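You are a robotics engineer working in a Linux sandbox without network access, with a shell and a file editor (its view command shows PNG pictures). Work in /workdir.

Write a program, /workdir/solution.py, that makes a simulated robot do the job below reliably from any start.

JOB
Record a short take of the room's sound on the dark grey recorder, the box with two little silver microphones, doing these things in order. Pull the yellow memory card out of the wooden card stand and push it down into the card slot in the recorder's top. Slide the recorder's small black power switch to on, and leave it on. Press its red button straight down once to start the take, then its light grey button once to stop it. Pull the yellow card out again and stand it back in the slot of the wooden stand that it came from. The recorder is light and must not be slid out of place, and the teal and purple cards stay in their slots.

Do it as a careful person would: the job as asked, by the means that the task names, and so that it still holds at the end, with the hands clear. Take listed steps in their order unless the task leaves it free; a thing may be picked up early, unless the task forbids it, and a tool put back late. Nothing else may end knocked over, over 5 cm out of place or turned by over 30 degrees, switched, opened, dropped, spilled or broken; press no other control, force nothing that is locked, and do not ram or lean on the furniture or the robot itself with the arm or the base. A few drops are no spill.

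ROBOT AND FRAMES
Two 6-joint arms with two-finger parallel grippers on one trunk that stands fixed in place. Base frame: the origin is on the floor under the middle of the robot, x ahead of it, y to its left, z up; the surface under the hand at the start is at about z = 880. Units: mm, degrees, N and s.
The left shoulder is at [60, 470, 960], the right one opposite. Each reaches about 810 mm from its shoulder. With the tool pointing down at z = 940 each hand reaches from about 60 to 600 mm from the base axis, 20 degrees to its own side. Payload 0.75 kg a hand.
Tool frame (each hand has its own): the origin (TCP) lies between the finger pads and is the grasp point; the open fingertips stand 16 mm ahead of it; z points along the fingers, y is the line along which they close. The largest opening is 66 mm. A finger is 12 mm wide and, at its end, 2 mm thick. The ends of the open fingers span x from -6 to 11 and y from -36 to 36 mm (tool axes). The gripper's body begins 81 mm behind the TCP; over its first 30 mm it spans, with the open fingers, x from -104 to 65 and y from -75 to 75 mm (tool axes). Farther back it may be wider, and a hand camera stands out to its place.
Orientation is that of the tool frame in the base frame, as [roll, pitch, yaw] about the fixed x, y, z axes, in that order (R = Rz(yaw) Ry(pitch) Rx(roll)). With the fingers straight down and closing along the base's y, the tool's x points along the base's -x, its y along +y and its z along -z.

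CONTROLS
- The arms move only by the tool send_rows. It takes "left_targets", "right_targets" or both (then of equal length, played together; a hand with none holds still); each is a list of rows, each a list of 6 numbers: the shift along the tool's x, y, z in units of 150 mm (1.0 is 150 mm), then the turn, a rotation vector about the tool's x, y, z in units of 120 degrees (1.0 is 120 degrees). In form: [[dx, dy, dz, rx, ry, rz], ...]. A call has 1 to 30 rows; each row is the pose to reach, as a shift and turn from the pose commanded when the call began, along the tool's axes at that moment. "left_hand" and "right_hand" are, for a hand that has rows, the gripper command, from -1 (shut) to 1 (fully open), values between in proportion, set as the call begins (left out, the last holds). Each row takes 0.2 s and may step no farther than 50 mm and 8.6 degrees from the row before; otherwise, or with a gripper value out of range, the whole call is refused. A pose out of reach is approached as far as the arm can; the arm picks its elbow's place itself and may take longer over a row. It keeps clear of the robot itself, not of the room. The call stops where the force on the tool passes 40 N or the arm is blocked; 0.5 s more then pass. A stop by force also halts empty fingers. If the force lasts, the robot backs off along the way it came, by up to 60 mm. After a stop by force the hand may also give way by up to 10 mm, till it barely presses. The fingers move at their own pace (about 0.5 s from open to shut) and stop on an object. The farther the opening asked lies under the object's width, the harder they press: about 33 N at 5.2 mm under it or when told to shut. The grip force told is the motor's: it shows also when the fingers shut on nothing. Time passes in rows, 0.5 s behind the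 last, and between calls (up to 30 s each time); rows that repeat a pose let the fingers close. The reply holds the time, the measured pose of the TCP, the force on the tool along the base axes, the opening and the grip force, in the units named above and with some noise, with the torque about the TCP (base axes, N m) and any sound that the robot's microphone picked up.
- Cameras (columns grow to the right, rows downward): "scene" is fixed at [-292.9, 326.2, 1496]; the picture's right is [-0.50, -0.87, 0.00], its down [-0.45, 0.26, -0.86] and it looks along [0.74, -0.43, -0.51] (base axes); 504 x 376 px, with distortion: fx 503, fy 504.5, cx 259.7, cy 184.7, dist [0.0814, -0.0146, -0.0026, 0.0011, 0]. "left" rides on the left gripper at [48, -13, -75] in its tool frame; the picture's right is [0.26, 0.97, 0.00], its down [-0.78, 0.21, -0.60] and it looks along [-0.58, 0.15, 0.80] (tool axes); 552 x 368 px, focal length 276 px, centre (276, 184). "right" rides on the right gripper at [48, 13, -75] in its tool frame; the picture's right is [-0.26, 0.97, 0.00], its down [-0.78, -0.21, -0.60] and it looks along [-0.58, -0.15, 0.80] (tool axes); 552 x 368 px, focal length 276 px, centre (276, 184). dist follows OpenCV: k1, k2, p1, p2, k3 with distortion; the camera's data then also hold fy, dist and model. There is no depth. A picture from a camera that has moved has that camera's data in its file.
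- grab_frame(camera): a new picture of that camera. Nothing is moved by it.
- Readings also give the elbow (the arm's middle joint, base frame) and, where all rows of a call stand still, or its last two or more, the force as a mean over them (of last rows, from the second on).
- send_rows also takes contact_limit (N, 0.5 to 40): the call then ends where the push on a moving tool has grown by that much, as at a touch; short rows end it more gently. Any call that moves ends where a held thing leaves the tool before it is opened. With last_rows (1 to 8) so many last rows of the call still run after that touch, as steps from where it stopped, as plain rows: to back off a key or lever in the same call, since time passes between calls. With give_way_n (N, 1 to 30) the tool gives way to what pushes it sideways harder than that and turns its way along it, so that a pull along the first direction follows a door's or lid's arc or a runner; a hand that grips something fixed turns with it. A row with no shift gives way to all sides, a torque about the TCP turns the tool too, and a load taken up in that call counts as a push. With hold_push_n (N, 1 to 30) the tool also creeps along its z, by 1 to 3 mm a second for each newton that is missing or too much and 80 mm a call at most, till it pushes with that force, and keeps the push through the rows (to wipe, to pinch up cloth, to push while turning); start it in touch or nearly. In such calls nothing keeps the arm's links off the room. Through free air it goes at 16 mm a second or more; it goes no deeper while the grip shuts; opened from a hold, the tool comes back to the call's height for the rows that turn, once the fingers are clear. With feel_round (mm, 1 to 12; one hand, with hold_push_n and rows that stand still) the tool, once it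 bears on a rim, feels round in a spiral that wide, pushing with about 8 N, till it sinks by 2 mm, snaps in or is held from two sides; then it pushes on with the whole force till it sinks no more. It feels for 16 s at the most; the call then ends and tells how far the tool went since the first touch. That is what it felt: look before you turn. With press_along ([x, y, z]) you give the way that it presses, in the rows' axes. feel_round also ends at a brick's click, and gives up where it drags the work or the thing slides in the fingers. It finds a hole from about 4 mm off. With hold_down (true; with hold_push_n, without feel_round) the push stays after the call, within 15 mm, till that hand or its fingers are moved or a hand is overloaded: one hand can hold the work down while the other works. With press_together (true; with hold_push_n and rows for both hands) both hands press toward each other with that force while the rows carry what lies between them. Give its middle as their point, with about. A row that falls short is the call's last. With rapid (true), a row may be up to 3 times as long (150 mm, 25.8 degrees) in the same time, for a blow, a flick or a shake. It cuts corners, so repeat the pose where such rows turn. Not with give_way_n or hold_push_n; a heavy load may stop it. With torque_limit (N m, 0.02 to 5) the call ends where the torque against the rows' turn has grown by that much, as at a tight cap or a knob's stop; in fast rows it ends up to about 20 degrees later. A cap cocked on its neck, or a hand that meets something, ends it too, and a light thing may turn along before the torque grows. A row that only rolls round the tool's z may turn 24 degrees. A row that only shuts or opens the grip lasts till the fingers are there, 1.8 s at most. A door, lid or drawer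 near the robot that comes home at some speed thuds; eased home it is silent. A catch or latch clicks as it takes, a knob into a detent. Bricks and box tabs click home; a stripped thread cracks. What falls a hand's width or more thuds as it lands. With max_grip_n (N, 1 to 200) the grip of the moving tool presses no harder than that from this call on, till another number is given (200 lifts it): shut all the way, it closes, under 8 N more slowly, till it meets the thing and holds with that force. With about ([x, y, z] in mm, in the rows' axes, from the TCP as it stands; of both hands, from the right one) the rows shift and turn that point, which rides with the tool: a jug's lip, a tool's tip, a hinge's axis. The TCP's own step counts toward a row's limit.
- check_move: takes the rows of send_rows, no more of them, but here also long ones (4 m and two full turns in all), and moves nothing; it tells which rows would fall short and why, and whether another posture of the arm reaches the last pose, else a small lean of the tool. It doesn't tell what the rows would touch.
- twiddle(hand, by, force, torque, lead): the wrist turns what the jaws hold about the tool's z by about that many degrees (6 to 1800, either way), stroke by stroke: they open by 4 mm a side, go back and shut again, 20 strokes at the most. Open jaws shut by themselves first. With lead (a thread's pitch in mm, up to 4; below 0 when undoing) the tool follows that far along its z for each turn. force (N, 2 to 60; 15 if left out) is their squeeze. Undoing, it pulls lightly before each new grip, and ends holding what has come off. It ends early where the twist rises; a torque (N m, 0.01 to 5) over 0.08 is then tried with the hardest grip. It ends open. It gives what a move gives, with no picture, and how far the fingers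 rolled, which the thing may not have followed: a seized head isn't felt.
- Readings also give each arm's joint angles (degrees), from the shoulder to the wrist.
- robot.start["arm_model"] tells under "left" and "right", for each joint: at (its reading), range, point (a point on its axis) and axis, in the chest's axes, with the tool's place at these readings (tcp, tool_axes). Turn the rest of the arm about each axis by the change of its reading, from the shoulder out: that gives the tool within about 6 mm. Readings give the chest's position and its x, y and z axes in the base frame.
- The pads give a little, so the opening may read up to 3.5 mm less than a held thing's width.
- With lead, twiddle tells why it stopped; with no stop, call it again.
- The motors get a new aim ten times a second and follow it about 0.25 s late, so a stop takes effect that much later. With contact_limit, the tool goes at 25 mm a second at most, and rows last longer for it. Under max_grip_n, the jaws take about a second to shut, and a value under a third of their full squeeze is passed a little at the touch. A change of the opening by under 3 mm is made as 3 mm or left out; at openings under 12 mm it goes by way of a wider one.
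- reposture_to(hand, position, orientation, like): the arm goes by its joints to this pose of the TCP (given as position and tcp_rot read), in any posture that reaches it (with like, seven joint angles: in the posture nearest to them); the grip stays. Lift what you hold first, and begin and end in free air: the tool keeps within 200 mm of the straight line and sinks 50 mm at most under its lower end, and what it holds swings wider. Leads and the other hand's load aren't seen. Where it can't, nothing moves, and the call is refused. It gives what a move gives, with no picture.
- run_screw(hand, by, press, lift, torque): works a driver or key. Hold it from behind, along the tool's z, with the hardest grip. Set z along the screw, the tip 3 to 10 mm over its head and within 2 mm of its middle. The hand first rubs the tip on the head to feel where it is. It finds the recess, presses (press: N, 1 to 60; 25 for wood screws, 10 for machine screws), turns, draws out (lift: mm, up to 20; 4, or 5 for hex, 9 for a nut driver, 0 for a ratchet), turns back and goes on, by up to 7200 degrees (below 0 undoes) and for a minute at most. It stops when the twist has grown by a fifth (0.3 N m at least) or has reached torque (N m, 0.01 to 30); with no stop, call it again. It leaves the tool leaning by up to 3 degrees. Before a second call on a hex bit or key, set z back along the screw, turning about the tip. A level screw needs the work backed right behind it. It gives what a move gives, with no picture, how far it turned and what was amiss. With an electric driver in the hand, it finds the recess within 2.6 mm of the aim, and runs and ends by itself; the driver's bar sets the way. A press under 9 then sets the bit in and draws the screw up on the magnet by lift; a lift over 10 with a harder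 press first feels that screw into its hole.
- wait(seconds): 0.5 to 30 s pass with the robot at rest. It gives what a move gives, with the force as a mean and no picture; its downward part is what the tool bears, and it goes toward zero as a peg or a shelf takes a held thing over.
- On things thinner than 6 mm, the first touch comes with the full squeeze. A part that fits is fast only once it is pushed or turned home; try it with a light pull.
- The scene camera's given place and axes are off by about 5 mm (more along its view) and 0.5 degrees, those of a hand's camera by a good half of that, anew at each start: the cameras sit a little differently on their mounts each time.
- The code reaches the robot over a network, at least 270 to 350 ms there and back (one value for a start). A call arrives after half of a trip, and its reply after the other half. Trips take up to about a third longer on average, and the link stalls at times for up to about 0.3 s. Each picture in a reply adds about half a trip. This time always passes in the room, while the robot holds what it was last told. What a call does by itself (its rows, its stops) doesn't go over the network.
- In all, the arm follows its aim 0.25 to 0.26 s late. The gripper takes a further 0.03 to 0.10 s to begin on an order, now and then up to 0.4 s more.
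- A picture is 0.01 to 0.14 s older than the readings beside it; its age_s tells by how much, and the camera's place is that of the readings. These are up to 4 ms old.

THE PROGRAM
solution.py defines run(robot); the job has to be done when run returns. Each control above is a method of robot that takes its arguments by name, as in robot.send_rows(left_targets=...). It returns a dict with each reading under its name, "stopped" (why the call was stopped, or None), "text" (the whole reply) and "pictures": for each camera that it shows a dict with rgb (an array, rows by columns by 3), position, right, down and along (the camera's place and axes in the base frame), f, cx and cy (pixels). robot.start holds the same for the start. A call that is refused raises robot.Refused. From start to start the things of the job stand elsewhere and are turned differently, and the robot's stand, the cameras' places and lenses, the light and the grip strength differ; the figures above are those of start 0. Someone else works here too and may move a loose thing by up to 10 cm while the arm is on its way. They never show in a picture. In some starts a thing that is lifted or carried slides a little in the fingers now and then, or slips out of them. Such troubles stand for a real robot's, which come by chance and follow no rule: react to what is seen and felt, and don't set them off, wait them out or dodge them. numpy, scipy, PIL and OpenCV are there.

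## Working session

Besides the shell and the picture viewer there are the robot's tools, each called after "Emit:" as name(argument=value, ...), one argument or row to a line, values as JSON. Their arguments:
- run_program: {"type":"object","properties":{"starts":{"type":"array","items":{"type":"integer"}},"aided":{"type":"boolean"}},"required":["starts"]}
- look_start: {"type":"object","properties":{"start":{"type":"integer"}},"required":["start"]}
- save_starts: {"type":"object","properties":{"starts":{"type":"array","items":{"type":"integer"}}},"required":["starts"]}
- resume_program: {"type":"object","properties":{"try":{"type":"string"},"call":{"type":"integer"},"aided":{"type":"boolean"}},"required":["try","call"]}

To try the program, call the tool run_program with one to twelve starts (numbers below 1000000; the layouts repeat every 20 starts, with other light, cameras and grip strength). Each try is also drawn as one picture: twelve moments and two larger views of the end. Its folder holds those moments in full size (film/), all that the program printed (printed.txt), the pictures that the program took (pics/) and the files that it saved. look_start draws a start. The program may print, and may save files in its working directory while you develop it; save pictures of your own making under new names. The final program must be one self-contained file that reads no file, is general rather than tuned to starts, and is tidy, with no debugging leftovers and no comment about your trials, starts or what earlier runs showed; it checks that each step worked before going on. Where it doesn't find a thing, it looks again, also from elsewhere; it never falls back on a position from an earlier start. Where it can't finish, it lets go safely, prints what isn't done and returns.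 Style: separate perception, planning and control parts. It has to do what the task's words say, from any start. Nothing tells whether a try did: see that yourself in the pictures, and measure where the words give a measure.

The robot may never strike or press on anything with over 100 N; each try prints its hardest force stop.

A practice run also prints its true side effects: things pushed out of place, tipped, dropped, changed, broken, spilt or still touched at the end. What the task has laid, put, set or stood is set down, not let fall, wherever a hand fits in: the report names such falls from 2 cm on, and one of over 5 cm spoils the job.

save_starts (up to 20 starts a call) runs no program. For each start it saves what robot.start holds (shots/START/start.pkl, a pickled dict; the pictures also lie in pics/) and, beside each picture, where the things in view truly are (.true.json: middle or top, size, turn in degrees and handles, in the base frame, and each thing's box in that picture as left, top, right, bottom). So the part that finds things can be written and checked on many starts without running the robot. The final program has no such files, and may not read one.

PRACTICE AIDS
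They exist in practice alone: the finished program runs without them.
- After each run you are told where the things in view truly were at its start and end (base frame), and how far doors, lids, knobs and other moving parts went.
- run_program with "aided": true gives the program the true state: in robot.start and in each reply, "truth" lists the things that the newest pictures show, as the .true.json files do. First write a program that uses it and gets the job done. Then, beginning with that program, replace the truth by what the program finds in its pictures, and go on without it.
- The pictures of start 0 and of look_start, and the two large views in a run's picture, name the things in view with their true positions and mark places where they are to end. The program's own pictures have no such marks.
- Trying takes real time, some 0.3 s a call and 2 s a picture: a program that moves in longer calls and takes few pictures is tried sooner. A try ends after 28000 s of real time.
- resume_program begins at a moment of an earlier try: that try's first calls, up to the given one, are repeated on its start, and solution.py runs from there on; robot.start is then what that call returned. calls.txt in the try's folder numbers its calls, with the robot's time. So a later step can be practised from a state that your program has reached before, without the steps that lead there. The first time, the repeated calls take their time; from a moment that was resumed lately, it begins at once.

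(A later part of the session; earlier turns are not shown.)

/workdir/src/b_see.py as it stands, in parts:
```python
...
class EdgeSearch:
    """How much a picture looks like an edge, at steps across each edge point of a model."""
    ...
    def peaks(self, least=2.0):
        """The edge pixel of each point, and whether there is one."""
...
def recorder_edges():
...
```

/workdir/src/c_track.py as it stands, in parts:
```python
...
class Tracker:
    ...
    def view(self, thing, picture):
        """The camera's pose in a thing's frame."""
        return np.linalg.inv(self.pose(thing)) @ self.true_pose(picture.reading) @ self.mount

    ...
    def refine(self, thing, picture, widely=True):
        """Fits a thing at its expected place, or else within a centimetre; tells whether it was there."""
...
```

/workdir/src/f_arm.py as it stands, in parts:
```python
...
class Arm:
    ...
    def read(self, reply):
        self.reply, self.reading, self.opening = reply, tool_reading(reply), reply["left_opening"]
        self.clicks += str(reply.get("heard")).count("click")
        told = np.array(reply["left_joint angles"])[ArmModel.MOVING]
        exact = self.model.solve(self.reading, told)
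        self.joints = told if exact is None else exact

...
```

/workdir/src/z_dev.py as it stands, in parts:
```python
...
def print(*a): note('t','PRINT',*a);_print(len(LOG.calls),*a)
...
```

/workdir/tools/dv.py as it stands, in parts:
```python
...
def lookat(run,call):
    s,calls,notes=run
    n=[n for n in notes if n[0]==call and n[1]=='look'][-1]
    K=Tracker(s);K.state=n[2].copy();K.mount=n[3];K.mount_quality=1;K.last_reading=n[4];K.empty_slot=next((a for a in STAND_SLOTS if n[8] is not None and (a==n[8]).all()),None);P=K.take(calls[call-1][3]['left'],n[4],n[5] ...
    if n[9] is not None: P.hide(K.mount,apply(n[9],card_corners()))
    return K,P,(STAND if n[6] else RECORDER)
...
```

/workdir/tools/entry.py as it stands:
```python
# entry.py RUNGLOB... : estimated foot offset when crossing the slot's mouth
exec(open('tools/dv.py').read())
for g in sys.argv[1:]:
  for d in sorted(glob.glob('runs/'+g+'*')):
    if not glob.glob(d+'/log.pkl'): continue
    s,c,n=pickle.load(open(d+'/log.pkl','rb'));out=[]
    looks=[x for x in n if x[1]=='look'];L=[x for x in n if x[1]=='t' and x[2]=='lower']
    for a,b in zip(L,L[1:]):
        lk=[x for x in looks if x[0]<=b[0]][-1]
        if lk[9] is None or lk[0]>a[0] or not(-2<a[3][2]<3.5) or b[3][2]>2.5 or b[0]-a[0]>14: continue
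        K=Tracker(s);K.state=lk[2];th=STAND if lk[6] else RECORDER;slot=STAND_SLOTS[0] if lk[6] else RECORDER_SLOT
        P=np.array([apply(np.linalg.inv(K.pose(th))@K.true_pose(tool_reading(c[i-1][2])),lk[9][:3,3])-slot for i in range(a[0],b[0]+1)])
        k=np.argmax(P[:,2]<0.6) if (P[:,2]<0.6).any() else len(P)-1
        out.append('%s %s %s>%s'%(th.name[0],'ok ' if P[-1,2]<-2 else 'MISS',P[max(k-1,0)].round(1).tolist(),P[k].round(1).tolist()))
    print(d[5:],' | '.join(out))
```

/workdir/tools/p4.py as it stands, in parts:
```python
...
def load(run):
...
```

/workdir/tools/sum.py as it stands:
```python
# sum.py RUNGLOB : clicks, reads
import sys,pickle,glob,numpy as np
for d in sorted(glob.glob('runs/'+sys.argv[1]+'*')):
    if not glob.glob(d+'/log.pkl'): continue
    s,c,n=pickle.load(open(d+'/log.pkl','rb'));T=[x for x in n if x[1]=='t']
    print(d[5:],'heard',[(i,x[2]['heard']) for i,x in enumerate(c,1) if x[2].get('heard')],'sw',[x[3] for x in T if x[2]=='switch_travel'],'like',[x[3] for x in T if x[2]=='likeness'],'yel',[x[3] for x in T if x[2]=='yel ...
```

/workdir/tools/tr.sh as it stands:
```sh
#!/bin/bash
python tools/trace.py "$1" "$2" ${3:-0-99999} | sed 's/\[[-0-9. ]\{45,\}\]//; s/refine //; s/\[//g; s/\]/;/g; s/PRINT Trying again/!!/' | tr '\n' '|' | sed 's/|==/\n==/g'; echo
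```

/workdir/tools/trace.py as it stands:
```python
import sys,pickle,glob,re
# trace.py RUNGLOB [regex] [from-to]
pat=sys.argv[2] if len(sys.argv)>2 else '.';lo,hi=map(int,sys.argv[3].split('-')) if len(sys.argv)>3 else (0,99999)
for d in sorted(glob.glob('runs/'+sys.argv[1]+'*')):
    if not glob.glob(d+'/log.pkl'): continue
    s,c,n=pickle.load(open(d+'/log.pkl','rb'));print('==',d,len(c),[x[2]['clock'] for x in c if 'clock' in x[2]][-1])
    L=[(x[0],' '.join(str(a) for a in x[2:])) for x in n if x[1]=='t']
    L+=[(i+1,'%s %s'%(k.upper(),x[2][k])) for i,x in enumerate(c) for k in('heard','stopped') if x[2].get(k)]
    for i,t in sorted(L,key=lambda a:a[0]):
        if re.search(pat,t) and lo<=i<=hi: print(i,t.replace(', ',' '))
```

Emit:
run_program(
  starts=[100,101,103,105,112,113],
)

```text
start 100: the program ran to its end; ended at 295 s after 239 calls; force stops 0; side effects: none; picture: runs/024_start100/film.png
truly, at the start (base frame, mm): memory card middle [424.0, 95.0, 902.0], turned -90.0 degrees; recorder's card slot top [469.0, 175.0, 906.0], turned -90.0 degrees; recorder power switch middle [410.0, 170.0, 923.0], slid to 0.0 (shut 0.0, open 12.0); recorder's red button middle [416.0, 285.0, 920.0], slid to -0.0 (shut 0.0, open 2.0); recorder's grey button middle [416.0, 240.0, 920.0], slid to -0.0 (shut 0.0, open 2.0); card stand's left slot top [424.0, 95.0, 886.0], turned -90.0 degrees; aux channel fader middle [315.0, -458.0, 939.0], slid to -0.0 (shut 0.0, open 56.0); effects channel fader middle [317.0, -489.0, 939.0], slid to -0.0 (shut 0.0, open 56.0); computer channel fader middle [314.0, -427.0, 939.0], slid to -0.0 (shut 0.0, open 56.0); keys channel fader middle [313.0, -396.0, 939.0], slid to -0.0 (shut 0.0, open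 56.0); main fader middle [319.0, -550.0, 939.0], slid to -0.0 (shut 0.0, open 56.0); aux pan knob middle [408.0, -454.0, 951.0], turned to 135.0 degrees (shut 0.0, open 270.0); effects pan knob middle [410.0, -485.0, 951.0], turned to 135.0 degrees (shut 0.0, open 270.0); guitar channel fader middle [311.0, -365.0, 939.0], slid to -0.0 (shut 0.0, open 56.0); computer pan knob middle [407.0, -423.0, 951.0], turned to 135.0 degrees (shut 0.0, open 270.0); keys pan knob middle [406.0, -392.0, 951.0], turned to 135.0 degrees (shut 0.0, open 270.0)
truly, at the end (base frame, mm): memory card middle [424.0, 94.0, 902.0], turned -90.0 degrees; recorder's card slot top [471.0, 175.0, 906.0], turned -89.0 degrees; recorder power switch middle [424.0, 169.0, 923.0], slid to 12.0 (shut 0.0, open 12.0); recorder's red button middle [417.0, 284.0, 920.0], slid to -0.0 (shut 0.0, open 2.0); recorder's grey button middle [417.0, 239.0, 920.0], slid to -0.0 (shut 0.0, open 2.0); card stand's left slot top [424.0, 95.0, 886.0], turned -90.0 degrees; aux channel fader middle [315.0, -458.0, 939.0], slid to -0.0 (shut 0.0, open 56.0); effects channel fader middle [317.0, -489.0, 939.0], slid to -0.0 (shut 0.0, open 56.0); computer channel fader middle [314.0, -427.0, 939.0], slid to -0.0 (shut 0.0, open 56.0); keys channel fader middle [313.0, -396.0, 939.0], slid to -0.0 (shut 0.0, open 56.0); main fader middle [319.0, -550.0, 939.0], slid to -0.0 (shut 0.0, open 56.0); aux pan knob middle [408.0, -454.0, 951.0], turned to 135.0 degrees (shut 0.0, open 270.0); effects pan knob middle [410.0, -485.0, 951.0], turned to 135.0 degrees (shut 0.0, open 270.0); guitar channel fader middle [311.0, -365.0, 939.0], slid to -0.0 (shut 0.0, open 56.0); computer pan knob middle [407.0, -423.0, 951.0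], turned to 135.0 degrees (shut 0.0, open 270.0); keys pan knob middle [406.0, -392.0, 951.0], turned to 135.0 degrees (shut 0.0, open 270.0)
truly, parts that move: recorder power switch slides from 0 (shut) to 12 (open) mm: 0 at the start, 0 to 12 on the way, 12 at the end; recorder's red button slides from 0 (shut) to 2 (open) mm: -0 at the start, -0 to 2 on the way, -0 at the end; recorder's grey button slides from 0 (shut) to 2 (open) mm: -0 at the start, -0 to 2 on the way, -0 at the end; aux channel fader slides from 0 (shut) to 56 (open) mm: -0 at the start, -0 to -0 on the way, -0 at the end; effects channel fader slides from 0 (shut) to 56 (open) mm: -0 at the start, -0 to -0 on the way, -0 at the end; computer channel fader slides from 0 (shut) to 56 (open) mm: -0 at the start, -0 to -0 on the way, -0 at the end; keys channel fader slides from 0 (shut) to 56 (open) mm: -0 at the start, -0 to -0 on the way, -0 at the end; main fader slides from 0 (shut) to 56 (open) mm: -0 at the start, -0 to -0 on the way, -0 at the end
238 The take is recorded and the yellow card is back in the stand.

start 101: the program ran to its end; ended at 289 s after 244 calls; force stops 0; side effects: none; picture: runs/024_start101/film.png
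truly, at the start (base frame, mm): recorder's card slot top [488.0, 125.0, 906.0], turned -90.0 degrees; recorder power switch middle [429.0, 120.0, 923.0], slid to 0.0 (shut 0.0, open 12.0); recorder's red button middle [435.0, 235.0, 920.0], slid to -0.0 (shut 0.0, open 2.0); recorder's grey button middle [435.0, 190.0, 920.0], slid to -0.0 (shut 0.0, open 2.0); card stand's left slot top [443.0, 45.0, 886.0], turned -90.0 degrees; lid middle [430.0, -744.0, 1058.0], turned -68.0 degrees; effects pan knob middle [410.0, -535.0, 951.0], turned to 135.0 degrees (shut 0.0, open 270.0); phones knob middle [466.0, -596.0, 960.0], turned to 60.0 degrees (shut 0.0, open 270.0); effects send knob middle [440.0, -534.0, 957.0], turned to 135.0 degrees (shut 0.0, open 270.0); effects bass knob middle [471.0, -532.0, 961.0], turned to 135.0 degrees (shut 0.0, open 270.0); aux pan knob middle [408.0, -504.0, 951.0], turned to 135.0 degrees (shut 0.0, open 270.0); aux send knob middle [439.0, -503.0, 957.0], turned to 135.0 degrees (shut 0.0, open 270.0); guitar lead middle [570.0, -459.0, 1152.0]; phantom power switch middle [504.0, -566.0, 964.0], slid to -0.0 (shut 0.0, open 12.0); mixer power switch middle [506.0, -598.0, 964.0], slid to -0.0 (shut 0.0, open 12.0); effects treble knob middle [502.0, -531.0, 966.0], turned to 135.0 degrees (shut 0.0, open 270.0)
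truly, at the end (base frame, mm): memory card middle [440.0, 46.0, 902.0], turned -87.0 degrees; recorder's card slot top [486.0, 125.0, 906.0], turned -91.0 degrees; recorder power switch middle [439.0, 120.0, 923.0], slid to 11.7 (shut 0.0, open 12.0); recorder's red button middle [434.0, 235.0, 920.0], slid to -0.0 (shut 0.0, open 2.0); recorder's grey button middle [434.0, 190.0, 920.0], slid to -0.0 (shut 0.0, open 2.0); card stand's left slot top [440.0, 46.0, 886.0], turned -88.0 degrees; lid middle [430.0, -744.0, 1058.0], turned -68.0 degrees; effects pan knob middle [410.0, -535.0, 951.0], turned to 135.0 degrees (shut 0.0, open 270.0); phones knob middle [466.0, -596.0, 960.0], turned to 60.0 degrees (shut 0.0, open 270.0); effects send knob middle [440.0, -534.0, 957.0], turned to 135.0 degrees (shut 0.0, open 270.0); effects bass knob middle [471.0, -532.0, 961.0], turned to 135.0 degrees (shut 0.0, open 270.0); aux pan knob middle [408.0, -504.0, 951.0], turned to 135.0 degrees (shut 0.0, open 270.0); aux send knob middle [439.0, -503.0, 957.0], turned to 135.0 degrees (shut 0.0, open 270.0); guitar lead middle [570.0, -459.0, 1152.0]; phantom power switch middle [504.0, -566.0, 964.0], slid to -0.0 (shut 0.0, open 12.0); mixer power switch middle [506.0, -598.0, 964.0], slid to -0.0 (shut 0.0, open 12.0)
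truly, parts that move: recorder power switch slides from 0 (shut) to 12 (open) mm: 0 at the start, 0 to 11.7 on the way, 11.7 at the end; recorder's red button slides from 0 (shut) to 2 (open) mm: -0 at the start, -0 to 2 on the way, -0 at the end; recorder's grey button slides from 0 (shut) to 2 (open) mm: -0 at the start, -0 to 2 on the way, -0 at the end; effects pan knob turns from 0 (shut) to 270 (open) degrees: 135 at the start, 135 to 135 on the way, 135 at the end; phones knob turns from 0 (shut) to 270 (open) degrees: 60 at the start, 60 to 60 on the way, 60 at the end; effects send knob turns from 0 (shut) to 270 (open) degrees: 135 at the start, 135 to 135 on the way, 135 at the end; effects bass knob turns from 0 (shut) to 270 (open) degrees: 135 at the start, 135 to 135 on the way, 135 at the end; aux pan knob turns from 0 (shut) to 270 (open) degrees: 135 at the start, 135 to 135 on the way, 135 at the end
243 The take is recorded and the yellow card is back in the stand.

start 103: the program ran to its end; ended at 251 s after 213 calls; force stops 0; side effects: none; picture: runs/024_start103/film.png
truly, at the start (base frame, mm): memory card middle [435.0, 45.0, 902.0], turned -90.0 degrees; recorder's card slot top [480.0, 125.0, 906.0], turned -90.0 degrees; recorder power switch middle [421.0, 120.0, 923.0], slid to 0.0 (shut 0.0, open 12.0); recorder's red button middle [427.0, 235.0, 920.0], slid to -0.0 (shut 0.0, open 2.0); recorder's grey button middle [427.0, 190.0, 920.0], slid to -0.0 (shut 0.0, open 2.0); card stand's left slot top [435.0, 45.0, 886.0], turned -90.0 degrees; lid middle [380.0, -744.0, 1058.0], turned -68.0 degrees; guitar lead middle [520.0, -459.0, 1152.0]; phones knob middle [416.0, -596.0, 960.0], turned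 to 60.0 degrees (shut 0.0, open 270.0); effects send knob middle [390.0, -534.0, 957.0], turned to 135.0 degrees (shut 0.0, open 270.0); effects bass knob middle [421.0, -532.0, 961.0], turned to 135.0 degrees (shut 0.0, open 270.0); mixer power switch middle [456.0, -598.0, 964.0], slid to -0.0 (shut 0.0, open 12.0); phantom power switch middle [454.0, -566.0, 964.0], slid to -0.0 (shut 0.0, open 12.0); effects treble knob middle [452.0, -531.0, 966.0], turned to 135.0 degrees (shut 0.0, open 270.0); effects pan knob middle [360.0, -535.0, 951.0], turned to 135.0 degrees (shut 0.0, open 270.0); aux send knob middle [389.0, -503.0, 957.0], turned to 135.0 degrees (shut 0.0, open 270.0)
truly, at the end (base frame, mm): memory card middle [434.0, 43.0, 902.0], turned -91.0 degrees; recorder's card slot top [481.0, 125.0, 906.0], turned -90.0 degrees; recorder power switch middle [434.0, 119.0, 923.0], slid to 12.0 (shut 0.0, open 12.0); recorder's red button middle [428.0, 234.0, 920.0], slid to -0.0 (shut 0.0, open 2.0); recorder's grey button middle [428.0, 189.0, 920.0], slid to -0.0 (shut 0.0, open 2.0); card stand's left slot top [434.0, 44.0, 886.0], turned -90.0 degrees; lid middle [380.0, -744.0, 1058.0], turned -68.0 degrees; guitar lead middle [520.0, -459.0, 1152.0]; phones knob middle [416.0, -596.0, 960.0], turned to 60.0 degrees (shut 0.0, open 270.0); effects send knob middle [390.0, -534.0, 957.0], turned to 135.0 degrees (shut 0.0, open 270.0); effects bass knob middle [421.0, -532.0, 961.0], turned to 135.0 degrees (shut 0.0, open 270.0); mixer power switch middle [456.0, -598.0, 964.0], slid to -0.0 (shut 0.0, open 12.0); phantom power switch middle [454.0, -566.0, 964.0], slid to -0.0 (shut 0.0, open 12.0); effects treble knob middle [452.0, -531.0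, 966.0], turned to 135.0 degrees (shut 0.0, open 270.0); effects pan knob middle [360.0, -535.0, 951.0], turned to 135.0 degrees (shut 0.0, open 270.0); aux send knob middle [389.0, -503.0, 957.0], turned to 135.0 degrees (shut 0.0, open 270.0)
truly, parts that move: recorder power switch slides from 0 (shut) to 12 (open) mm: 0 at the start, 0 to 12 on the way, 12 at the end; recorder's red button slides from 0 (shut) to 2 (open) mm: -0 at the start, -0 to 2 on the way, -0 at the end; recorder's grey button slides from 0 (shut) to 2 (open) mm: -0 at the start, -0 to 2 on the way, -0 at the end; phones knob turns from 0 (shut) to 270 (open) degrees: 60 at the start, 60 to 60 on the way, 60 at the end; effects send knob turns from 0 (shut) to 270 (open) degrees: 135 at the start, 135 to 135 on the way, 135 at the end; effects bass knob turns from 0 (shut) to 270 (open) degrees: 135 at the start, 135 to 135 on the way, 135 at the end; mixer power switch slides from 0 (shut) to 12 (open) mm: -0 at the start, -0 to -0 on the way, -0 at the end; phantom power switch slides from 0 (shut) to 12 (open) mm: -0 at the start, -0 to -0 on the way, -0 at the end
212 The take is recorded and the yellow card is back in the stand.

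start 105: the program ran to its end; ended at 271 s after 215 calls; force stops 0; side effects: none; picture: runs/024_start105/film.png
truly, at the start (base frame, mm): memory card middle [359.0, 45.0, 902.0], turned -90.0 degrees; recorder's card slot top [404.0, 125.0, 906.0], turned -90.0 degrees; recorder power switch middle [345.0, 120.0, 923.0], slid to 0.0 (shut 0.0, open 12.0); recorder's red button middle [351.0, 235.0, 920.0], slid to -0.0 (shut 0.0, open 2.0); recorder's grey button middle [351.0, 190.0, 920.0], slid to -0.0 (shut 0.0, open 2.0); card stand's left slot top [359.0, 45.0, 886.0], turned -90.0 degrees; effects channel fader middle [367.0, -539.0, 939.0], slid to -0.0 (shut 0.0, open 56.0); aux channel fader middle [365.0, -508.0, 939.0], slid to -0.0 (shut 0.0, open 56.0); main fader middle [369.0, -600.0, 939.0], slid to -0.0 (shut 0.0, open 56.0); computer channel fader middle [364.0, -477.0, 939.0], slid to -0.0 (shut 0.0, open 56.0); keys channel fader middle [363.0, -446.0, 939.0], slid to -0.0 (shut 0.0, open 56.0); guitar channel fader middle [361.0, -415.0, 939.0], slid to -0.0 (shut 0.0, open 56.0); effects pan knob middle [460.0, -535.0, 951.0], turned to 135.0 degrees (shut 0.0, open 270.0); desk recorder middle [403.0, 180.0, 899.0], turned -90.0 degrees; aux pan knob middle [458.0, -504.0, 951.0], turned to 135.0 degrees (shut 0.0, open 270.0); computer pan knob middle [457.0, -473.0, 951.0], turned to 135.0 degrees (shut 0.0, open 270.0)
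truly, at the end (base frame, mm): memory card middle [359.0, 44.0, 902.0], turned -88.0 degrees; recorder's card slot top [407.0, 123.0, 906.0], turned -89.0 degrees; recorder power switch middle [360.0, 118.0, 923.0], slid to 12.0 (shut 0.0, open 12.0); recorder's red button middle [352.0, 233.0, 920.0], slid to -0.0 (shut 0.0, open 2.0); recorder's grey button middle [353.0, 188.0, 920.0], slid to -0.0 (shut 0.0, open 2.0); card stand's left slot top [360.0, 44.0, 886.0], turned -90.0 degrees; effects channel fader middle [367.0, -539.0, 939.0], slid to -0.0 (shut 0.0, open 56.0); aux channel fader middle [365.0, -508.0, 939.0], slid to -0.0 (shut 0.0, open 56.0); main fader middle [369.0, -600.0, 939.0], slid to -0.0 (shut 0.0, open 56.0); computer channel fader middle [364.0, -477.0, 939.0], slid to -0.0 (shut 0.0, open 56.0); keys channel fader middle [363.0, -446.0, 939.0], slid to -0.0 (shut 0.0, open 56.0); guitar channel fader middle [361.0, -415.0, 939.0], slid to -0.0 (shut 0.0, open 56.0); desk recorder middle [405.0, 178.0, 899.0], turned -89.0 degrees; effects pan knob middle [460.0, -535.0, 951.0], turned to 135.0 degrees (shut 0.0, open 270.0); aux pan knob middle [458.0, -504.0, 951.0], turned to 135.0 degrees (shut 0.0, open 270.0); computer pan knob middle [457.0, -473.0, 951.0], turned to 135.0 degrees (shut 0.0, open 270.0)
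truly, parts that move: recorder power switch slides from 0 (shut) to 12 (open) mm: 0 at the start, 0 to 12 on the way, 12 at the end; recorder's red button slides from 0 (shut) to 2 (open) mm: -0 at the start, -0 to 2 on the way, -0 at the end; recorder's grey button slides from 0 (shut) to 2 (open) mm: -0 at the start, -0 to 2 on the way, -0 at the end; effects channel fader slides from 0 (shut) to 56 (open) mm: -0 at the start, -0 to -0 on the way, -0 at the end; aux channel fader slides from 0 (shut) to 56 (open) mm: -0 at the start, -0 to -0 on the way, -0 at the end; main fader slides from 0 (shut) to 56 (open) mm: -0 at the start, -0 to -0 on the way, -0 at the end; computer channel fader slides from 0 (shut) to 56 (open) mm: -0 at the start, -0 to -0 on the way, -0 at the end; keys channel fader slides from 0 (shut) to 56 (open) mm: -0 at the start, -0 to -0 on the way, -0 at the end
214 The take is recorded and the yellow card is back in the stand.

start 112: the program ran to its end; ended at 258 s after 220 calls; force stops 0; side effects: none; picture: runs/024_start112/film.png
truly, at the start (base frame, mm): memory card middle [452.0, 45.0, 902.0], turned -90.0 degrees; recorder's card slot top [497.0, 125.0, 906.0], turned -90.0 degrees; recorder power switch middle [438.0, 120.0, 923.0], slid to 0.0 (shut 0.0, open 12.0); recorder's red button middle [444.0, 235.0, 920.0], slid to -0.0 (shut 0.0, open 2.0); recorder's grey button middle [444.0, 190.0, 920.0], slid to -0.0 (shut 0.0, open 2.0); card stand's left slot top [452.0, 45.0, 886.0], turned -90.0 degrees; effects channel fader middle [367.0, -539.0, 939.0], slid to -0.0 (shut 0.0, open 56.0); aux channel fader middle [365.0, -508.0, 939.0], slid to -0.0 (shut 0.0, open 56.0); main fader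 middle [369.0, -600.0, 939.0], slid to -0.0 (shut 0.0, open 56.0); computer channel fader middle [364.0, -477.0, 939.0], slid to -0.0 (shut 0.0, open 56.0); keys channel fader middle [363.0, -446.0, 939.0], slid to -0.0 (shut 0.0, open 56.0); guitar channel fader middle [361.0, -415.0, 939.0], slid to -0.0 (shut 0.0, open 56.0); effects pan knob middle [460.0, -535.0, 951.0], turned to 135.0 degrees (shut 0.0, open 270.0); aux pan knob middle [458.0, -504.0, 951.0], turned to 135.0 degrees (shut 0.0, open 270.0); computer pan knob middle [457.0, -473.0, 951.0], turned to 135.0 degrees (shut 0.0, open 270.0); microphone channel fader middle [360.0, -384.0, 939.0], slid to -0.0 (shut 0.0, open 56.0)
truly, at the end (base frame, mm): memory card middle [451.0, 44.0, 902.0], turned -88.0 degrees; recorder's card slot top [498.0, 124.0, 906.0], turned -90.0 degrees; recorder power switch middle [451.0, 119.0, 923.0], slid to 11.9 (shut 0.0, open 12.0); recorder's red button middle [444.0, 234.0, 920.0], slid to -0.0 (shut 0.0, open 2.0); recorder's grey button middle [445.0, 189.0, 920.0], slid to -0.0 (shut 0.0, open 2.0); card stand's left slot top [451.0, 45.0, 886.0], turned -90.0 degrees; effects channel fader middle [367.0, -539.0, 939.0], slid to -0.0 (shut 0.0, open 56.0); aux channel fader middle [365.0, -508.0, 939.0], slid to -0.0 (shut 0.0, open 56.0); main fader middle [369.0, -600.0, 939.0], slid to -0.0 (shut 0.0, open 56.0); computer channel fader middle [364.0, -477.0, 939.0], slid to -0.0 (shut 0.0, open 56.0); keys channel fader middle [363.0, -446.0, 939.0], slid to -0.0 (shut 0.0, open 56.0); guitar channel fader middle [361.0, -415.0, 939.0], slid to -0.0 (shut 0.0, open 56.0); effects pan knob middle [460.0, -535.0, 951.0], turned to 135.0 degrees (shut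 0.0, open 270.0); aux pan knob middle [458.0, -504.0, 951.0], turned to 135.0 degrees (shut 0.0, open 270.0); computer pan knob middle [457.0, -473.0, 951.0], turned to 135.0 degrees (shut 0.0, open 270.0); microphone channel fader middle [360.0, -384.0, 939.0], slid to -0.0 (shut 0.0, open 56.0)
truly, parts that move: recorder power switch slides from 0 (shut) to 12 (open) mm: 0 at the start, 0 to 11.9 on the way, 11.9 at the end; recorder's red button slides from 0 (shut) to 2 (open) mm: -0 at the start, -0 to 2 on the way, -0 at the end; recorder's grey button slides from 0 (shut) to 2 (open) mm: -0 at the start, -0 to 2 on the way, -0 at the end; effects channel fader slides from 0 (shut) to 56 (open) mm: -0 at the start, -0 to -0 on the way, -0 at the end; aux channel fader slides from 0 (shut) to 56 (open) mm: -0 at the start, -0 to -0 on the way, -0 at the end; main fader slides from 0 (shut) to 56 (open) mm: -0 at the start, -0 to -0 on the way, -0 at the end; computer channel fader slides from 0 (shut) to 56 (open) mm: -0 at the start, -0 to -0 on the way, -0 at the end; keys channel fader slides from 0 (shut) to 56 (open) mm: -0 at the start, -0 to -0 on the way, -0 at the end
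219 The take is recorded and the yellow card is back in the stand.

start 113: the program ran to its end; ended at 257 s after 214 calls; force stops 0; side effects: none; picture: runs/024_start113/film.png
truly, at the start (base frame, mm): memory card middle [462.0, 45.0, 902.0], turned -90.0 degrees; recorder's card slot top [507.0, 125.0, 906.0], turned -90.0 degrees; recorder power switch middle [448.0, 120.0, 923.0], slid to 0.0 (shut 0.0, open 12.0); recorder's red button middle [454.0, 235.0, 920.0], slid to -0.0 (shut 0.0, open 2.0); recorder's grey button middle [454.0, 190.0, 920.0], slid to -0.0 (shut 0.0, open 2.0); card stand's left slot top [462.0, 45.0, 886.0], turned -90.0 degrees; lid middle [380.0, -744.0, 1058.0], turned -68.0 degrees; guitar lead middle [520.0, -459.0, 1152.0]; phones knob middle [416.0, -596.0, 960.0], turned to 60.0 degrees (shut 0.0, open 270.0); effects send knob middle [390.0, -534.0, 957.0], turned to 135.0 degrees (shut 0.0, open 270.0); effects bass knob middle [421.0, -532.0, 961.0], turned to 135.0 degrees (shut 0.0, open 270.0); phantom power switch middle [454.0, -566.0, 964.0], slid to -0.0 (shut 0.0, open 12.0); mixer power switch middle [456.0, -598.0, 964.0], slid to -0.0 (shut 0.0, open 12.0); effects treble knob middle [452.0, -531.0, 966.0], turned to 135.0 degrees (shut 0.0, open 270.0); effects pan knob middle [360.0, -535.0, 951.0], turned to 135.0 degrees (shut 0.0, open 270.0); aux send knob middle [389.0, -503.0, 957.0], turned to 135.0 degrees (shut 0.0, open 270.0)
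truly, at the end (base frame, mm): memory card middle [462.0, 44.0, 902.0], turned -90.0 degrees; recorder's card slot top [508.0, 125.0, 906.0], turned -90.0 degrees; recorder power switch middle [461.0, 120.0, 923.0], slid to 11.9 (shut 0.0, open 12.0); recorder's red button middle [455.0, 235.0, 920.0], slid to -0.0 (shut 0.0, open 2.0); recorder's grey button middle [455.0, 190.0, 920.0], slid to -0.0 (shut 0.0, open 2.0); card stand's left slot top [462.0, 45.0, 886.0], turned -90.0 degrees; lid middle [380.0, -744.0, 1058.0], turned -68.0 degrees; guitar lead middle [520.0, -459.0, 1152.0]; phones knob middle [416.0, -596.0, 960.0], turned to 60.0 degrees (shut 0.0, open 270.0); effects send knob middle [390.0, -534.0, 957.0], turned to 135.0 degrees (shut 0.0, open 270.0); effects bass knob middle [421.0, -532.0, 961.0], turned to 135.0 degrees (shut 0.0, open 270.0); phantom power switch middle [454.0, -566.0, 964.0], slid to -0.0 (shut 0.0, open 12.0); mixer power switch middle [456.0, -598.0, 964.0], slid to -0.0 (shut 0.0, open 12.0); effects treble knob middle [452.0, -531.0, 966.0], turned to 135.0 degrees (shut 0.0, open 270.0); effects pan knob middle [360.0, -535.0, 951.0], turned to 135.0 degrees (shut 0.0, open 270.0); aux send knob middle [389.0, -503.0, 957.0], turned to 135.0 degrees (shut 0.0, open 270.0)
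truly, parts that move: recorder power switch slides from 0 (shut) to 12 (open) mm: 0 at the start, 0 to 11.9 on the way, 11.9 at the end; recorder's red button slides from 0 (shut) to 2 (open) mm: -0 at the start, -0 to 2 on the way, -0 at the end; recorder's grey button slides from 0 (shut) to 2 (open) mm: -0 at the start, -0 to 2 on the way, -0 at the end; phones knob turns from 0 (shut) to 270 (open) degrees: 60 at the start, 60 to 60 on the way, 60 at the end; effects send knob turns from 0 (shut) to 270 (open) degrees: 135 at the start, 135 to 135 on the way, 135 at the end; effects bass knob turns from 0 (shut) to 270 (open) degrees: 135 at the start, 135 to 135 on the way, 135 at the end; phantom power switch slides from 0 (shut) to 12 (open) mm: -0 at the start, -0 to -0 on the way, -0 at the end; mixer power switch slides from 0 (shut) to 12 (open) mm: -0 at the start, -0 to -0 on the way, -0 at the end
213 The take is recorded and the yellow card is back in the stand.
```

```bash
cd /workdir; python3 tools/sum.py 024; python3 tools/entry.py 024
```

```text
024_start100 heard [(145, 'click'), (162, 'click')] sw [0.0, 12.0] like [1.0, 0.24, 0.25, 0.94] yel [1.0, 0.0, 0.0, 1.0, 1.0] minagree 0.85 mount [0.99]
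024_start101 heard [(141, 'click'), (158, 'click')] sw [0.2, 11.8] like [1.0, 0.23, 0.24, 0.93] yel [0.98, 0.0, 0.0, 1.0, 0.99] minagree 0.86 mount [0.99]
024_start103 heard [(122, 'click'), (138, 'click')] sw [0.0, 12.0] like [1.0, 0.25, 0.25, 0.94] yel [1.0, 0.0, 0.0, 1.0, 1.0] minagree 0.81 mount [0.95]
024_start105 heard [(124, 'click'), (142, 'click')] sw [0.0, 12.0] like [1.0, 0.24, 0.25, 0.94] yel [1.0, 0.0, 0.0, 1.0, 1.0] minagree 0.85 mount [0.95]
024_start112 heard [(131, 'click'), (147, 'click')] sw [0.2, 12.0] like [1.0, 0.24, 0.25, 0.94] yel [1.0, 0.0, 0.0, 1.0, 1.0] minagree 0.82 mount [0.94]
024_start113 heard [(118, 'click'), (134, 'click')] sw [0.2, 12.0] like [1.0, 0.23, 0.24, 0.93] yel [1.0, 0.0, 0.0, 0.99, 0.99] minagree 0.81 mount [0.97]
024_start100 r ok  [-0.4, -0.1, 1.1]>[0.1, -0.1, 0.1] | c ok  [0.3, -0.4, 1.5]>[-0.7, 0.5, -0.7]
024_start101 r ok  [-0.7, -0.0, 1.6]>[-0.6, 0.0, 0.2] | c ok  [-0.2, 0.3, 0.8]>[-0.6, 0.2, -0.4]
024_start103 r ok  [-0.8, -0.2, 2.5]>[-0.4, -0.4, -0.0] | c ok  [-0.5, -0.4, 1.5]>[-0.6, -0.3, 0.4]
024_start105 r ok  [-0.2, -0.9, 1.5]>[-0.5, -0.8, 0.4] | c ok  [-0.4, 0.7, 1.4]>[-0.7, 1.0, -0.2]
024_start112 r ok  [0.3, -0.3, 1.4]>[-0.3, 0.0, -0.8] | c ok  [-0.1, -0.7, 0.7]>[-0.9, 0.3, -3.0]
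024_start113 r ok  [-0.1, 0.3, 1.8]>[-0.0, 0.4, 0.5] | c ok  [-0.6, 0.2, 1.8]>[-0.7, 0.4, 0.3]
```

View /workdir/runs/024_start101/film.png

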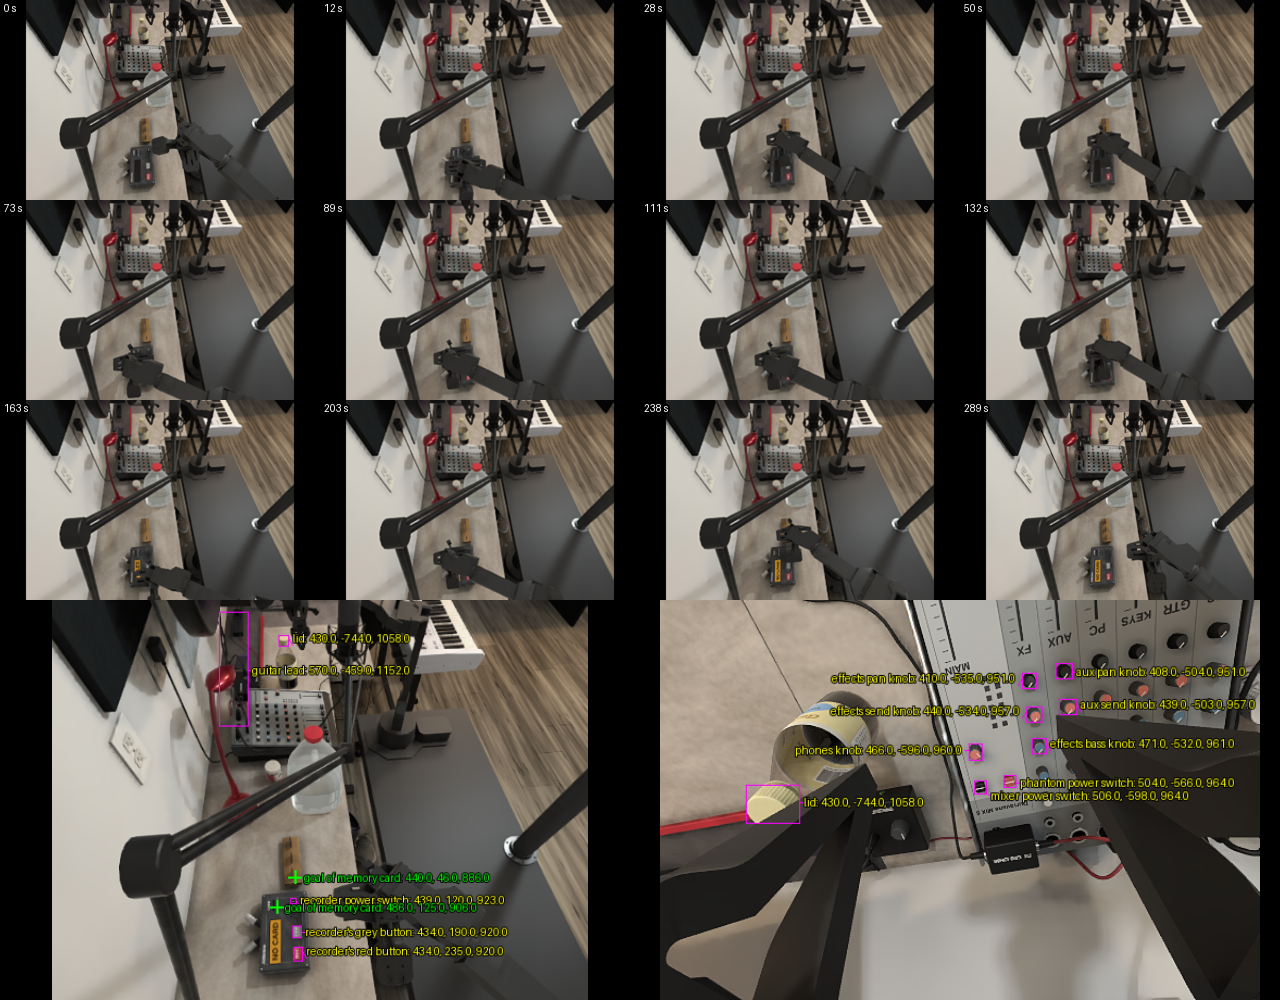

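```bash
cd /workdir; python3 - <<'E'
import pickle,glob
for d in sorted(glob.glob('runs/01[89]*')+glob.glob('runs/02[1-4]*')):
    s,c,n=pickle.load(open(d+'/log.pkl','rb'))
    print(d[5:],' | '.join('%d %s s%.1f r%.1f'%(x[0],'' if x[3] else 'FAIL',x[5][1],x[5][3]) for x in n if x[1]=='t' and x[2]=='card' and x[5]))
E
```

```text
018_start10 39  s-0.0 r0.6 | 170  s-0.1 r0.0
018_start11 37  s-0.1 r0.7
018_start6 42  s-0.7 r0.0 | 166  s-0.3 r0.6
018_start7 34  s0.6 r-0.0 | 65  s-0.4 r-2.7 | 94  s0.1 r-0.2 | 220  s-0.4 r-0.1
018_start8 40  s-0.2 r0.6 | 172  s-0.9 r-1.0 | 179  s0.0 r0.1 | 186  s-0.0 r0.0
018_start9 46  s-0.1 r0.2
019_start11 38  s-0.3 r1.0 | 217  s-0.4 r0.0
019_start14 41  s-0.6 r-0.4 | 168  s-0.4 r0.2
019_start15 39  s-0.4 r-0.0 | 100  s0.0 r0.1 | 141  s0.0 r-0.0 | 269  s-0.3 r-0.2
019_start19 40 FAIL s-0.3 r-0.2 | 42  s-0.5 r-1.2 | 167  s-0.9 r-0.6
019_start9 40  s-0.7 r0.4 | 165  s-0.3 r-0.0
021_start11 40  s-0.3 r0.7 | 94  s0.0 r0.3
021_start8 35  s0.0 r-0.0
022_start4 35  s-0.8 r0.1 | 84  s0.0 r0.1
022_start8 40  s-0.5 r0.5
023_start17 38  s0.5 r-0.4
023_start4 35  s-0.2 r0.2
024_start100 40  s0.1 r0.6 | 195  s-0.6 r0.2
024_start101 56  s-0.6 r-1.3 | 201  s-1.0 r-2.1
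024_start103 41  s0.2 r0.2 | 170  s-0.5 r0.2
024_start105 42  s-0.6 r0.7 | 174  s-1.0 r-1.2
024_start112 51  s0.2 r0.3 | 177  s0.2 r-0.3
024_start113 39  s0.2 r-0.7 | 174  s-0.8 r-0.4
```

```bash
cd /workdir; python3 - <<'E'
import pickle,glob,collections,numpy as np
R=collections.defaultdict(list)
for d in sorted(glob.glob('runs/01[89]*')+glob.glob('runs/024*')):
    s,c,n=pickle.load(open(d+'/log.pkl','rb'))
    for a,x in zip(n,n[1:]):
        if x[1]=='t' and x[2]=='refine':
            key=(x[3],x[4],'card' if a[9] is not None else 'open%d'%(round(a[5]/10)*10))
            R[key].append((x[5],)+tuple(x[6]))
for k,v in sorted(R.items()):
    v=np.array(v,float);print(k,len(v),'fail',int((v[:,0]==0).sum()),'fit',np.percentile(v[:,1],[0,10,50]),'seen',np.percentile(v[:,2],[0,10,50]),'agree',np.percentile(v[:,3],[0,10,50]).round(2))
E
```

```text
('card', 'glance', 'card') 58 fail 0 fit [47.  52.4 95.5] seen [47.  52.4 95.5] agree [0.95 0.99 1.  ]
('card', 'glance', 'open20') 17 fail 0 fit [49. 50. 54.] seen [49. 50. 54.] agree [0.96 0.97 1.  ]
('card', 'main', 'card') 53 fail 2 fit [51.  55.2 66. ] seen [53.  57.2 68. ] agree [0.65 0.9  0.99]
('card', 'main', 'open20') 17 fail 0 fit [53. 54. 60.] seen [53. 54. 60.] agree [0.99 1.   1.  ]
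('card', 'main', 'open70') 66 fail 0 fit [ 77.  87. 110.] seen [ 77.  87. 110.] agree [0.9  0.97 1.  ]
('reco', 'glance', 'card') 24 fail 0 fit [52.  54.9 59.5] seen [57.  58.9 63. ] agree [0.88 0.89 0.93]
('reco', 'glance', 'open0') 13 fail 0 fit [ 97.  100.8 111. ] seen [ 97.  105.8 119. ] agree [0.8  0.83 0.95]
('reco', 'glance', 'open10') 3 fail 0 fit [89.  90.2 95. ] seen [90.  91.6 98. ] agree [0.89 0.9  0.94]
('reco', 'glance', 'open20') 29 fail 0 fit [ 96.  103.8 129. ] seen [107.  124.8 139. ] agree [0.78 0.81 0.93]
('reco', 'glance', 'open30') 1 fail 0 fit [179. 179. 179.] seen [181. 181. 181.] agree [0.99 0.99 0.99]
('reco', 'main', 'card') 73 fail 0 fit [46. 55. 65.] seen [47. 59. 70.] agree [0.81 0.9  0.95]
('reco', 'main', 'open20') 23 fail 0 fit [106.  120.4 153. ] seen [126.  148.8 172. ] agree [0.82 0.87 0.89]
('reco', 'main', 'open40') 4 fail 0 fit [180.  185.7 221.5] seen [213.  225.9 265. ] agree [0.83 0.85 0.9 ]
('reco', 'main', 'open50') 23 fail 0 fit [160. 218. 230.] seen [168. 250. 256.] agree [0.83 0.84 0.9 ]
('reco', 'main', 'open70') 161 fail 0 fit [145. 232. 271.] seen [161. 242. 300.] agree [0.79 0.87 0.91]
```

```bash
cd /workdir; cat > tools/wrong.py <<'E'
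# wrong.py RUNGLOB : agreement reached from wrong priors
exec(open('tools/dv.py').read())
rng=np.random.default_rng(0);R=collections.defaultdict(list)
for d in sorted(glob.glob('runs/'+sys.argv[1]+'*')):
    run=pickle.load(open(d+'/log.pkl','rb'))
    for n in run[2]:
        if n[1]!='look' or not n[7]: continue
        for rep in range(3):
            K,P,th=lookat(run,n[0]);true=K.state[th.own].copy()
            K.covariance=np.diag(np.r_[.5,.5,.5,1,2,2,1,2,2,1]**2)
            a=rng.uniform(0,6.3);r=rng.uniform(15,100)
            K.state[th.own]+=[r*np.cos(a),r*np.sin(a),rng.uniform(-10,10)*(rep>0)]
            ok=K.refine(th,P);err=np.linalg.norm(K.state[th.own][:2]-true[:2])
            if err>3: R[th.name,'card' if n[9] is not None else 'open' if n[5]>60 else 'narrow'].append((K.quality[2],ok,d[5:],n[0],K.quality,(K.state[th.own]-true).round()))
for k,v in R.items():
    q=np.array([x[0] for x in v]);print(k,len(v),np.percentile(q,[50,90,99,100]).round(2),sum(x[1] for x in v))
    for x in sorted(v,key=lambda x:-x[0])[:3]: print('    ',x[2:])
E
time python3 tools/wrong.py 024
```

```text
('recorder', 'open') 157 [0.24 0.45 0.6  0.66] 0
     ('024_start113', 106, (205, 288, 0.66), array([14., 24., -5.]))
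     ('024_start105', 127, (197, 294, 0.6), array([ 9., 21., -3.]))
     ('024_start112', 134, (196, 290, 0.6), array([ 1., 15., -9.]))
('card stand', 'open') 71 [0.   0.58 0.68 0.68] 0
     ('024_start101', 9, (57, 73, 0.68), array([-20., -41.,  -3.]))
     ('024_start101', 11, (71, 87, 0.68), array([ 16., -60.,  -6.]))
     ('024_start103', 212, (59, 77, 0.65), array([-25., -27.,  -6.]))
('card stand', 'narrow') 35 [0.   0.57 0.64 0.64] 0
     ('024_start112', 15, (39, 54, 0.64), array([  9., -39.,   0.]))
     ('024_start100', 29, (46, 57, 0.63), array([-14.,  24.,   0.]))
     ('024_start103', 15, (50, 68, 0.59), array([14., 33.,  5.]))
('card stand', 'card') 111 [0.   0.54 0.99 1.  ] 4
     ('024_start101', 205, (57, 57, 1.0), array([-2., 45.,  0.]))
     ('024_start101', 207, (49, 49, 1.0), array([-0., 14.,  0.]))
     ('024_start112', 179, (56, 66, 0.92), array([-1., 45.,  0.]))
('recorder', 'card') 79 [0.   0.55 0.64 0.65] 0
     ('024_start105', 44, (93, 145, 0.65), array([-15., -16.,   5.]))
     ('024_start101', 62, (59, 96, 0.64), array([  0., -22.,   0.]))
     ('024_start103', 43, (68, 125, 0.59), array([-26.,   4.,  -3.]))
('recorder', 'narrow') 104 [0.25 0.53 0.81 0.85] 2
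     ('024_start112', 167, (39, 45, 0.85), array([50., 50.,  0.]))
     ('024_start101', 165, (35, 43, 0.81), array([25., 51.,  0.]))
     ('024_start100', 153, (98, 129, 0.7), array([ -3., -22.,  -2.]))
real	2m8.212s
user	3m1.868s
sys	0m6.477s
```

```bash
cd /workdir; cat > tools/groups.py <<'E'
exec(open('tools/dv.py').read())
E=recorder_edges();gid=np.r_[0,np.cumsum((np.abs(np.diff(E.outward,axis=0)).sum(1)>0))]
names=[f'{a}{b}' for a in ('line','disp','slot','grey','red','scr1','scr2') for b in ('+x','+y','-x','-y')]
for g in sys.argv[1:]:
  for d in sorted(glob.glob('runs/'+g+'*')):
    run=pickle.load(open(d+'/log.pkl','rb'));S=np.zeros((4,28))
    for n in run[2]:
        if n[1]!='look' or not n[7] or n[6]: continue
        K,P,th=lookat(run,n[0]);s=EdgeSearch(P,K.view(th,P),E,2);px,ok=s.peaks();e=((px-s.pixels)*s.normal).sum(1)
        for row,w in enumerate((s.visible,s.visible&~ok,ok&(abs(e)>.8),ok*e)): S[row]+=np.bincount(gid,w,28)
    print(d[5:],' '.join('%s:%d/%d/%d(%.1f)'%(names[k],S[0,k],S[1,k],S[2,k],S[3,k]/max(1,S[0,k]-S[1,k])) for k in range(28) if S[1,k]+S[2,k]>25))
E
python3 tools/groups.py 024
```

```text
024_start100 line+x:498/55/43(0.2) line+y:342/64/13(-0.2) line-x:657/24/3(0.0) slot+x:164/34/25(-0.2) slot-x:146/49/29(0.3)
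024_start101 line+x:487/78/29(0.2) line+y:345/48/17(-0.1) slot+x:145/47/5(0.0) slot-x:137/34/26(0.5) red+y:75/6/23(-0.2)
024_start103 line+x:504/66/68(0.3) line+y:352/74/18(-0.2) disp-x:478/0/31(-0.2) slot+x:149/23/20(-0.1) slot-x:140/52/31(-0.1)
024_start105 line+x:493/58/70(0.3) line+y:356/65/21(-0.2) slot+x:148/72/16(-0.4) slot-x:134/2/34(0.4)
024_start112 line+x:488/61/48(0.2) line+y:347/67/12(-0.2) slot+x:170/34/25(-0.3) slot-x:151/44/20(-0.3)
024_start113 line+x:453/78/23(0.1) line+y:339/48/12(-0.1) slot+x:143/32/24(-0.1) slot-x:131/16/48(0.4)
```

```bash
cd /workdir; tools/tr.sh 024_start103 "refine reco" 1-200 2>/dev/null | cut -c1-60 | head -40; cat tools/fp.py
```

```text
== runs/024_start103 213 251.1|5 reco main True (287 322 0.8
# fp.py box scale cols run:call,call run:call
exec(open('tools/dv.py').read())
box=tuple(map(int,sys.argv[1].split(',')));ims=[]
for a in sys.argv[4:]:
    r,cs=a.split(':');run=loadrun(r);ims+=[fitpic(run,int(c),box,float(sys.argv[2])) for c in cs.split(',')]
save(ims,int(sys.argv[3]))
```

```bash
cd /workdir; python3 - <<'E'
import pickle
s,c,n=pickle.load(open('runs/024_start103/log.pkl','rb'))
print([(x[0],x[6]) for x in n if x[1]=='t' and x[2]=='refine' and x[3]=='reco'])
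L=[x for x in n if x[1]=='t' and x[2]=='refine' and x[3]=='reco']
w=sorted(L,key=lambda x:x[6][2])[:3]
import os
os.system('python3 tools/fp.py 60,0,500,300 1.4 2 024_start103:5,'+','.join(str(x[0]) for x in w))
E
```

```text
[(5, (287, 322, 0.87)), (7, (349, 388, 0.89)), (43, (131, 135, 0.96)), (45, (63, 67, 0.94)), (47, (57, 63, 0.9)), (58, (60, 64, 0.93)), (83, (296, 370, 0.81)), (85, (260, 303, 0.86)), (87, (223, 252, 0.88)), (109, (157, 175, 0.92)), (111, (264, 289, 0.9)), (114, (132, 143, 0.94)), (125, (267, 283, 0.96)), (127, (264, 285, 0.93)), (130, (100, 110, 0.8)), (141, (266, 283, 0.95)), (143, (327, 376, 0.89)), (145, (151, 170, 0.9)), (157, (124, 141, 0.9))]
```

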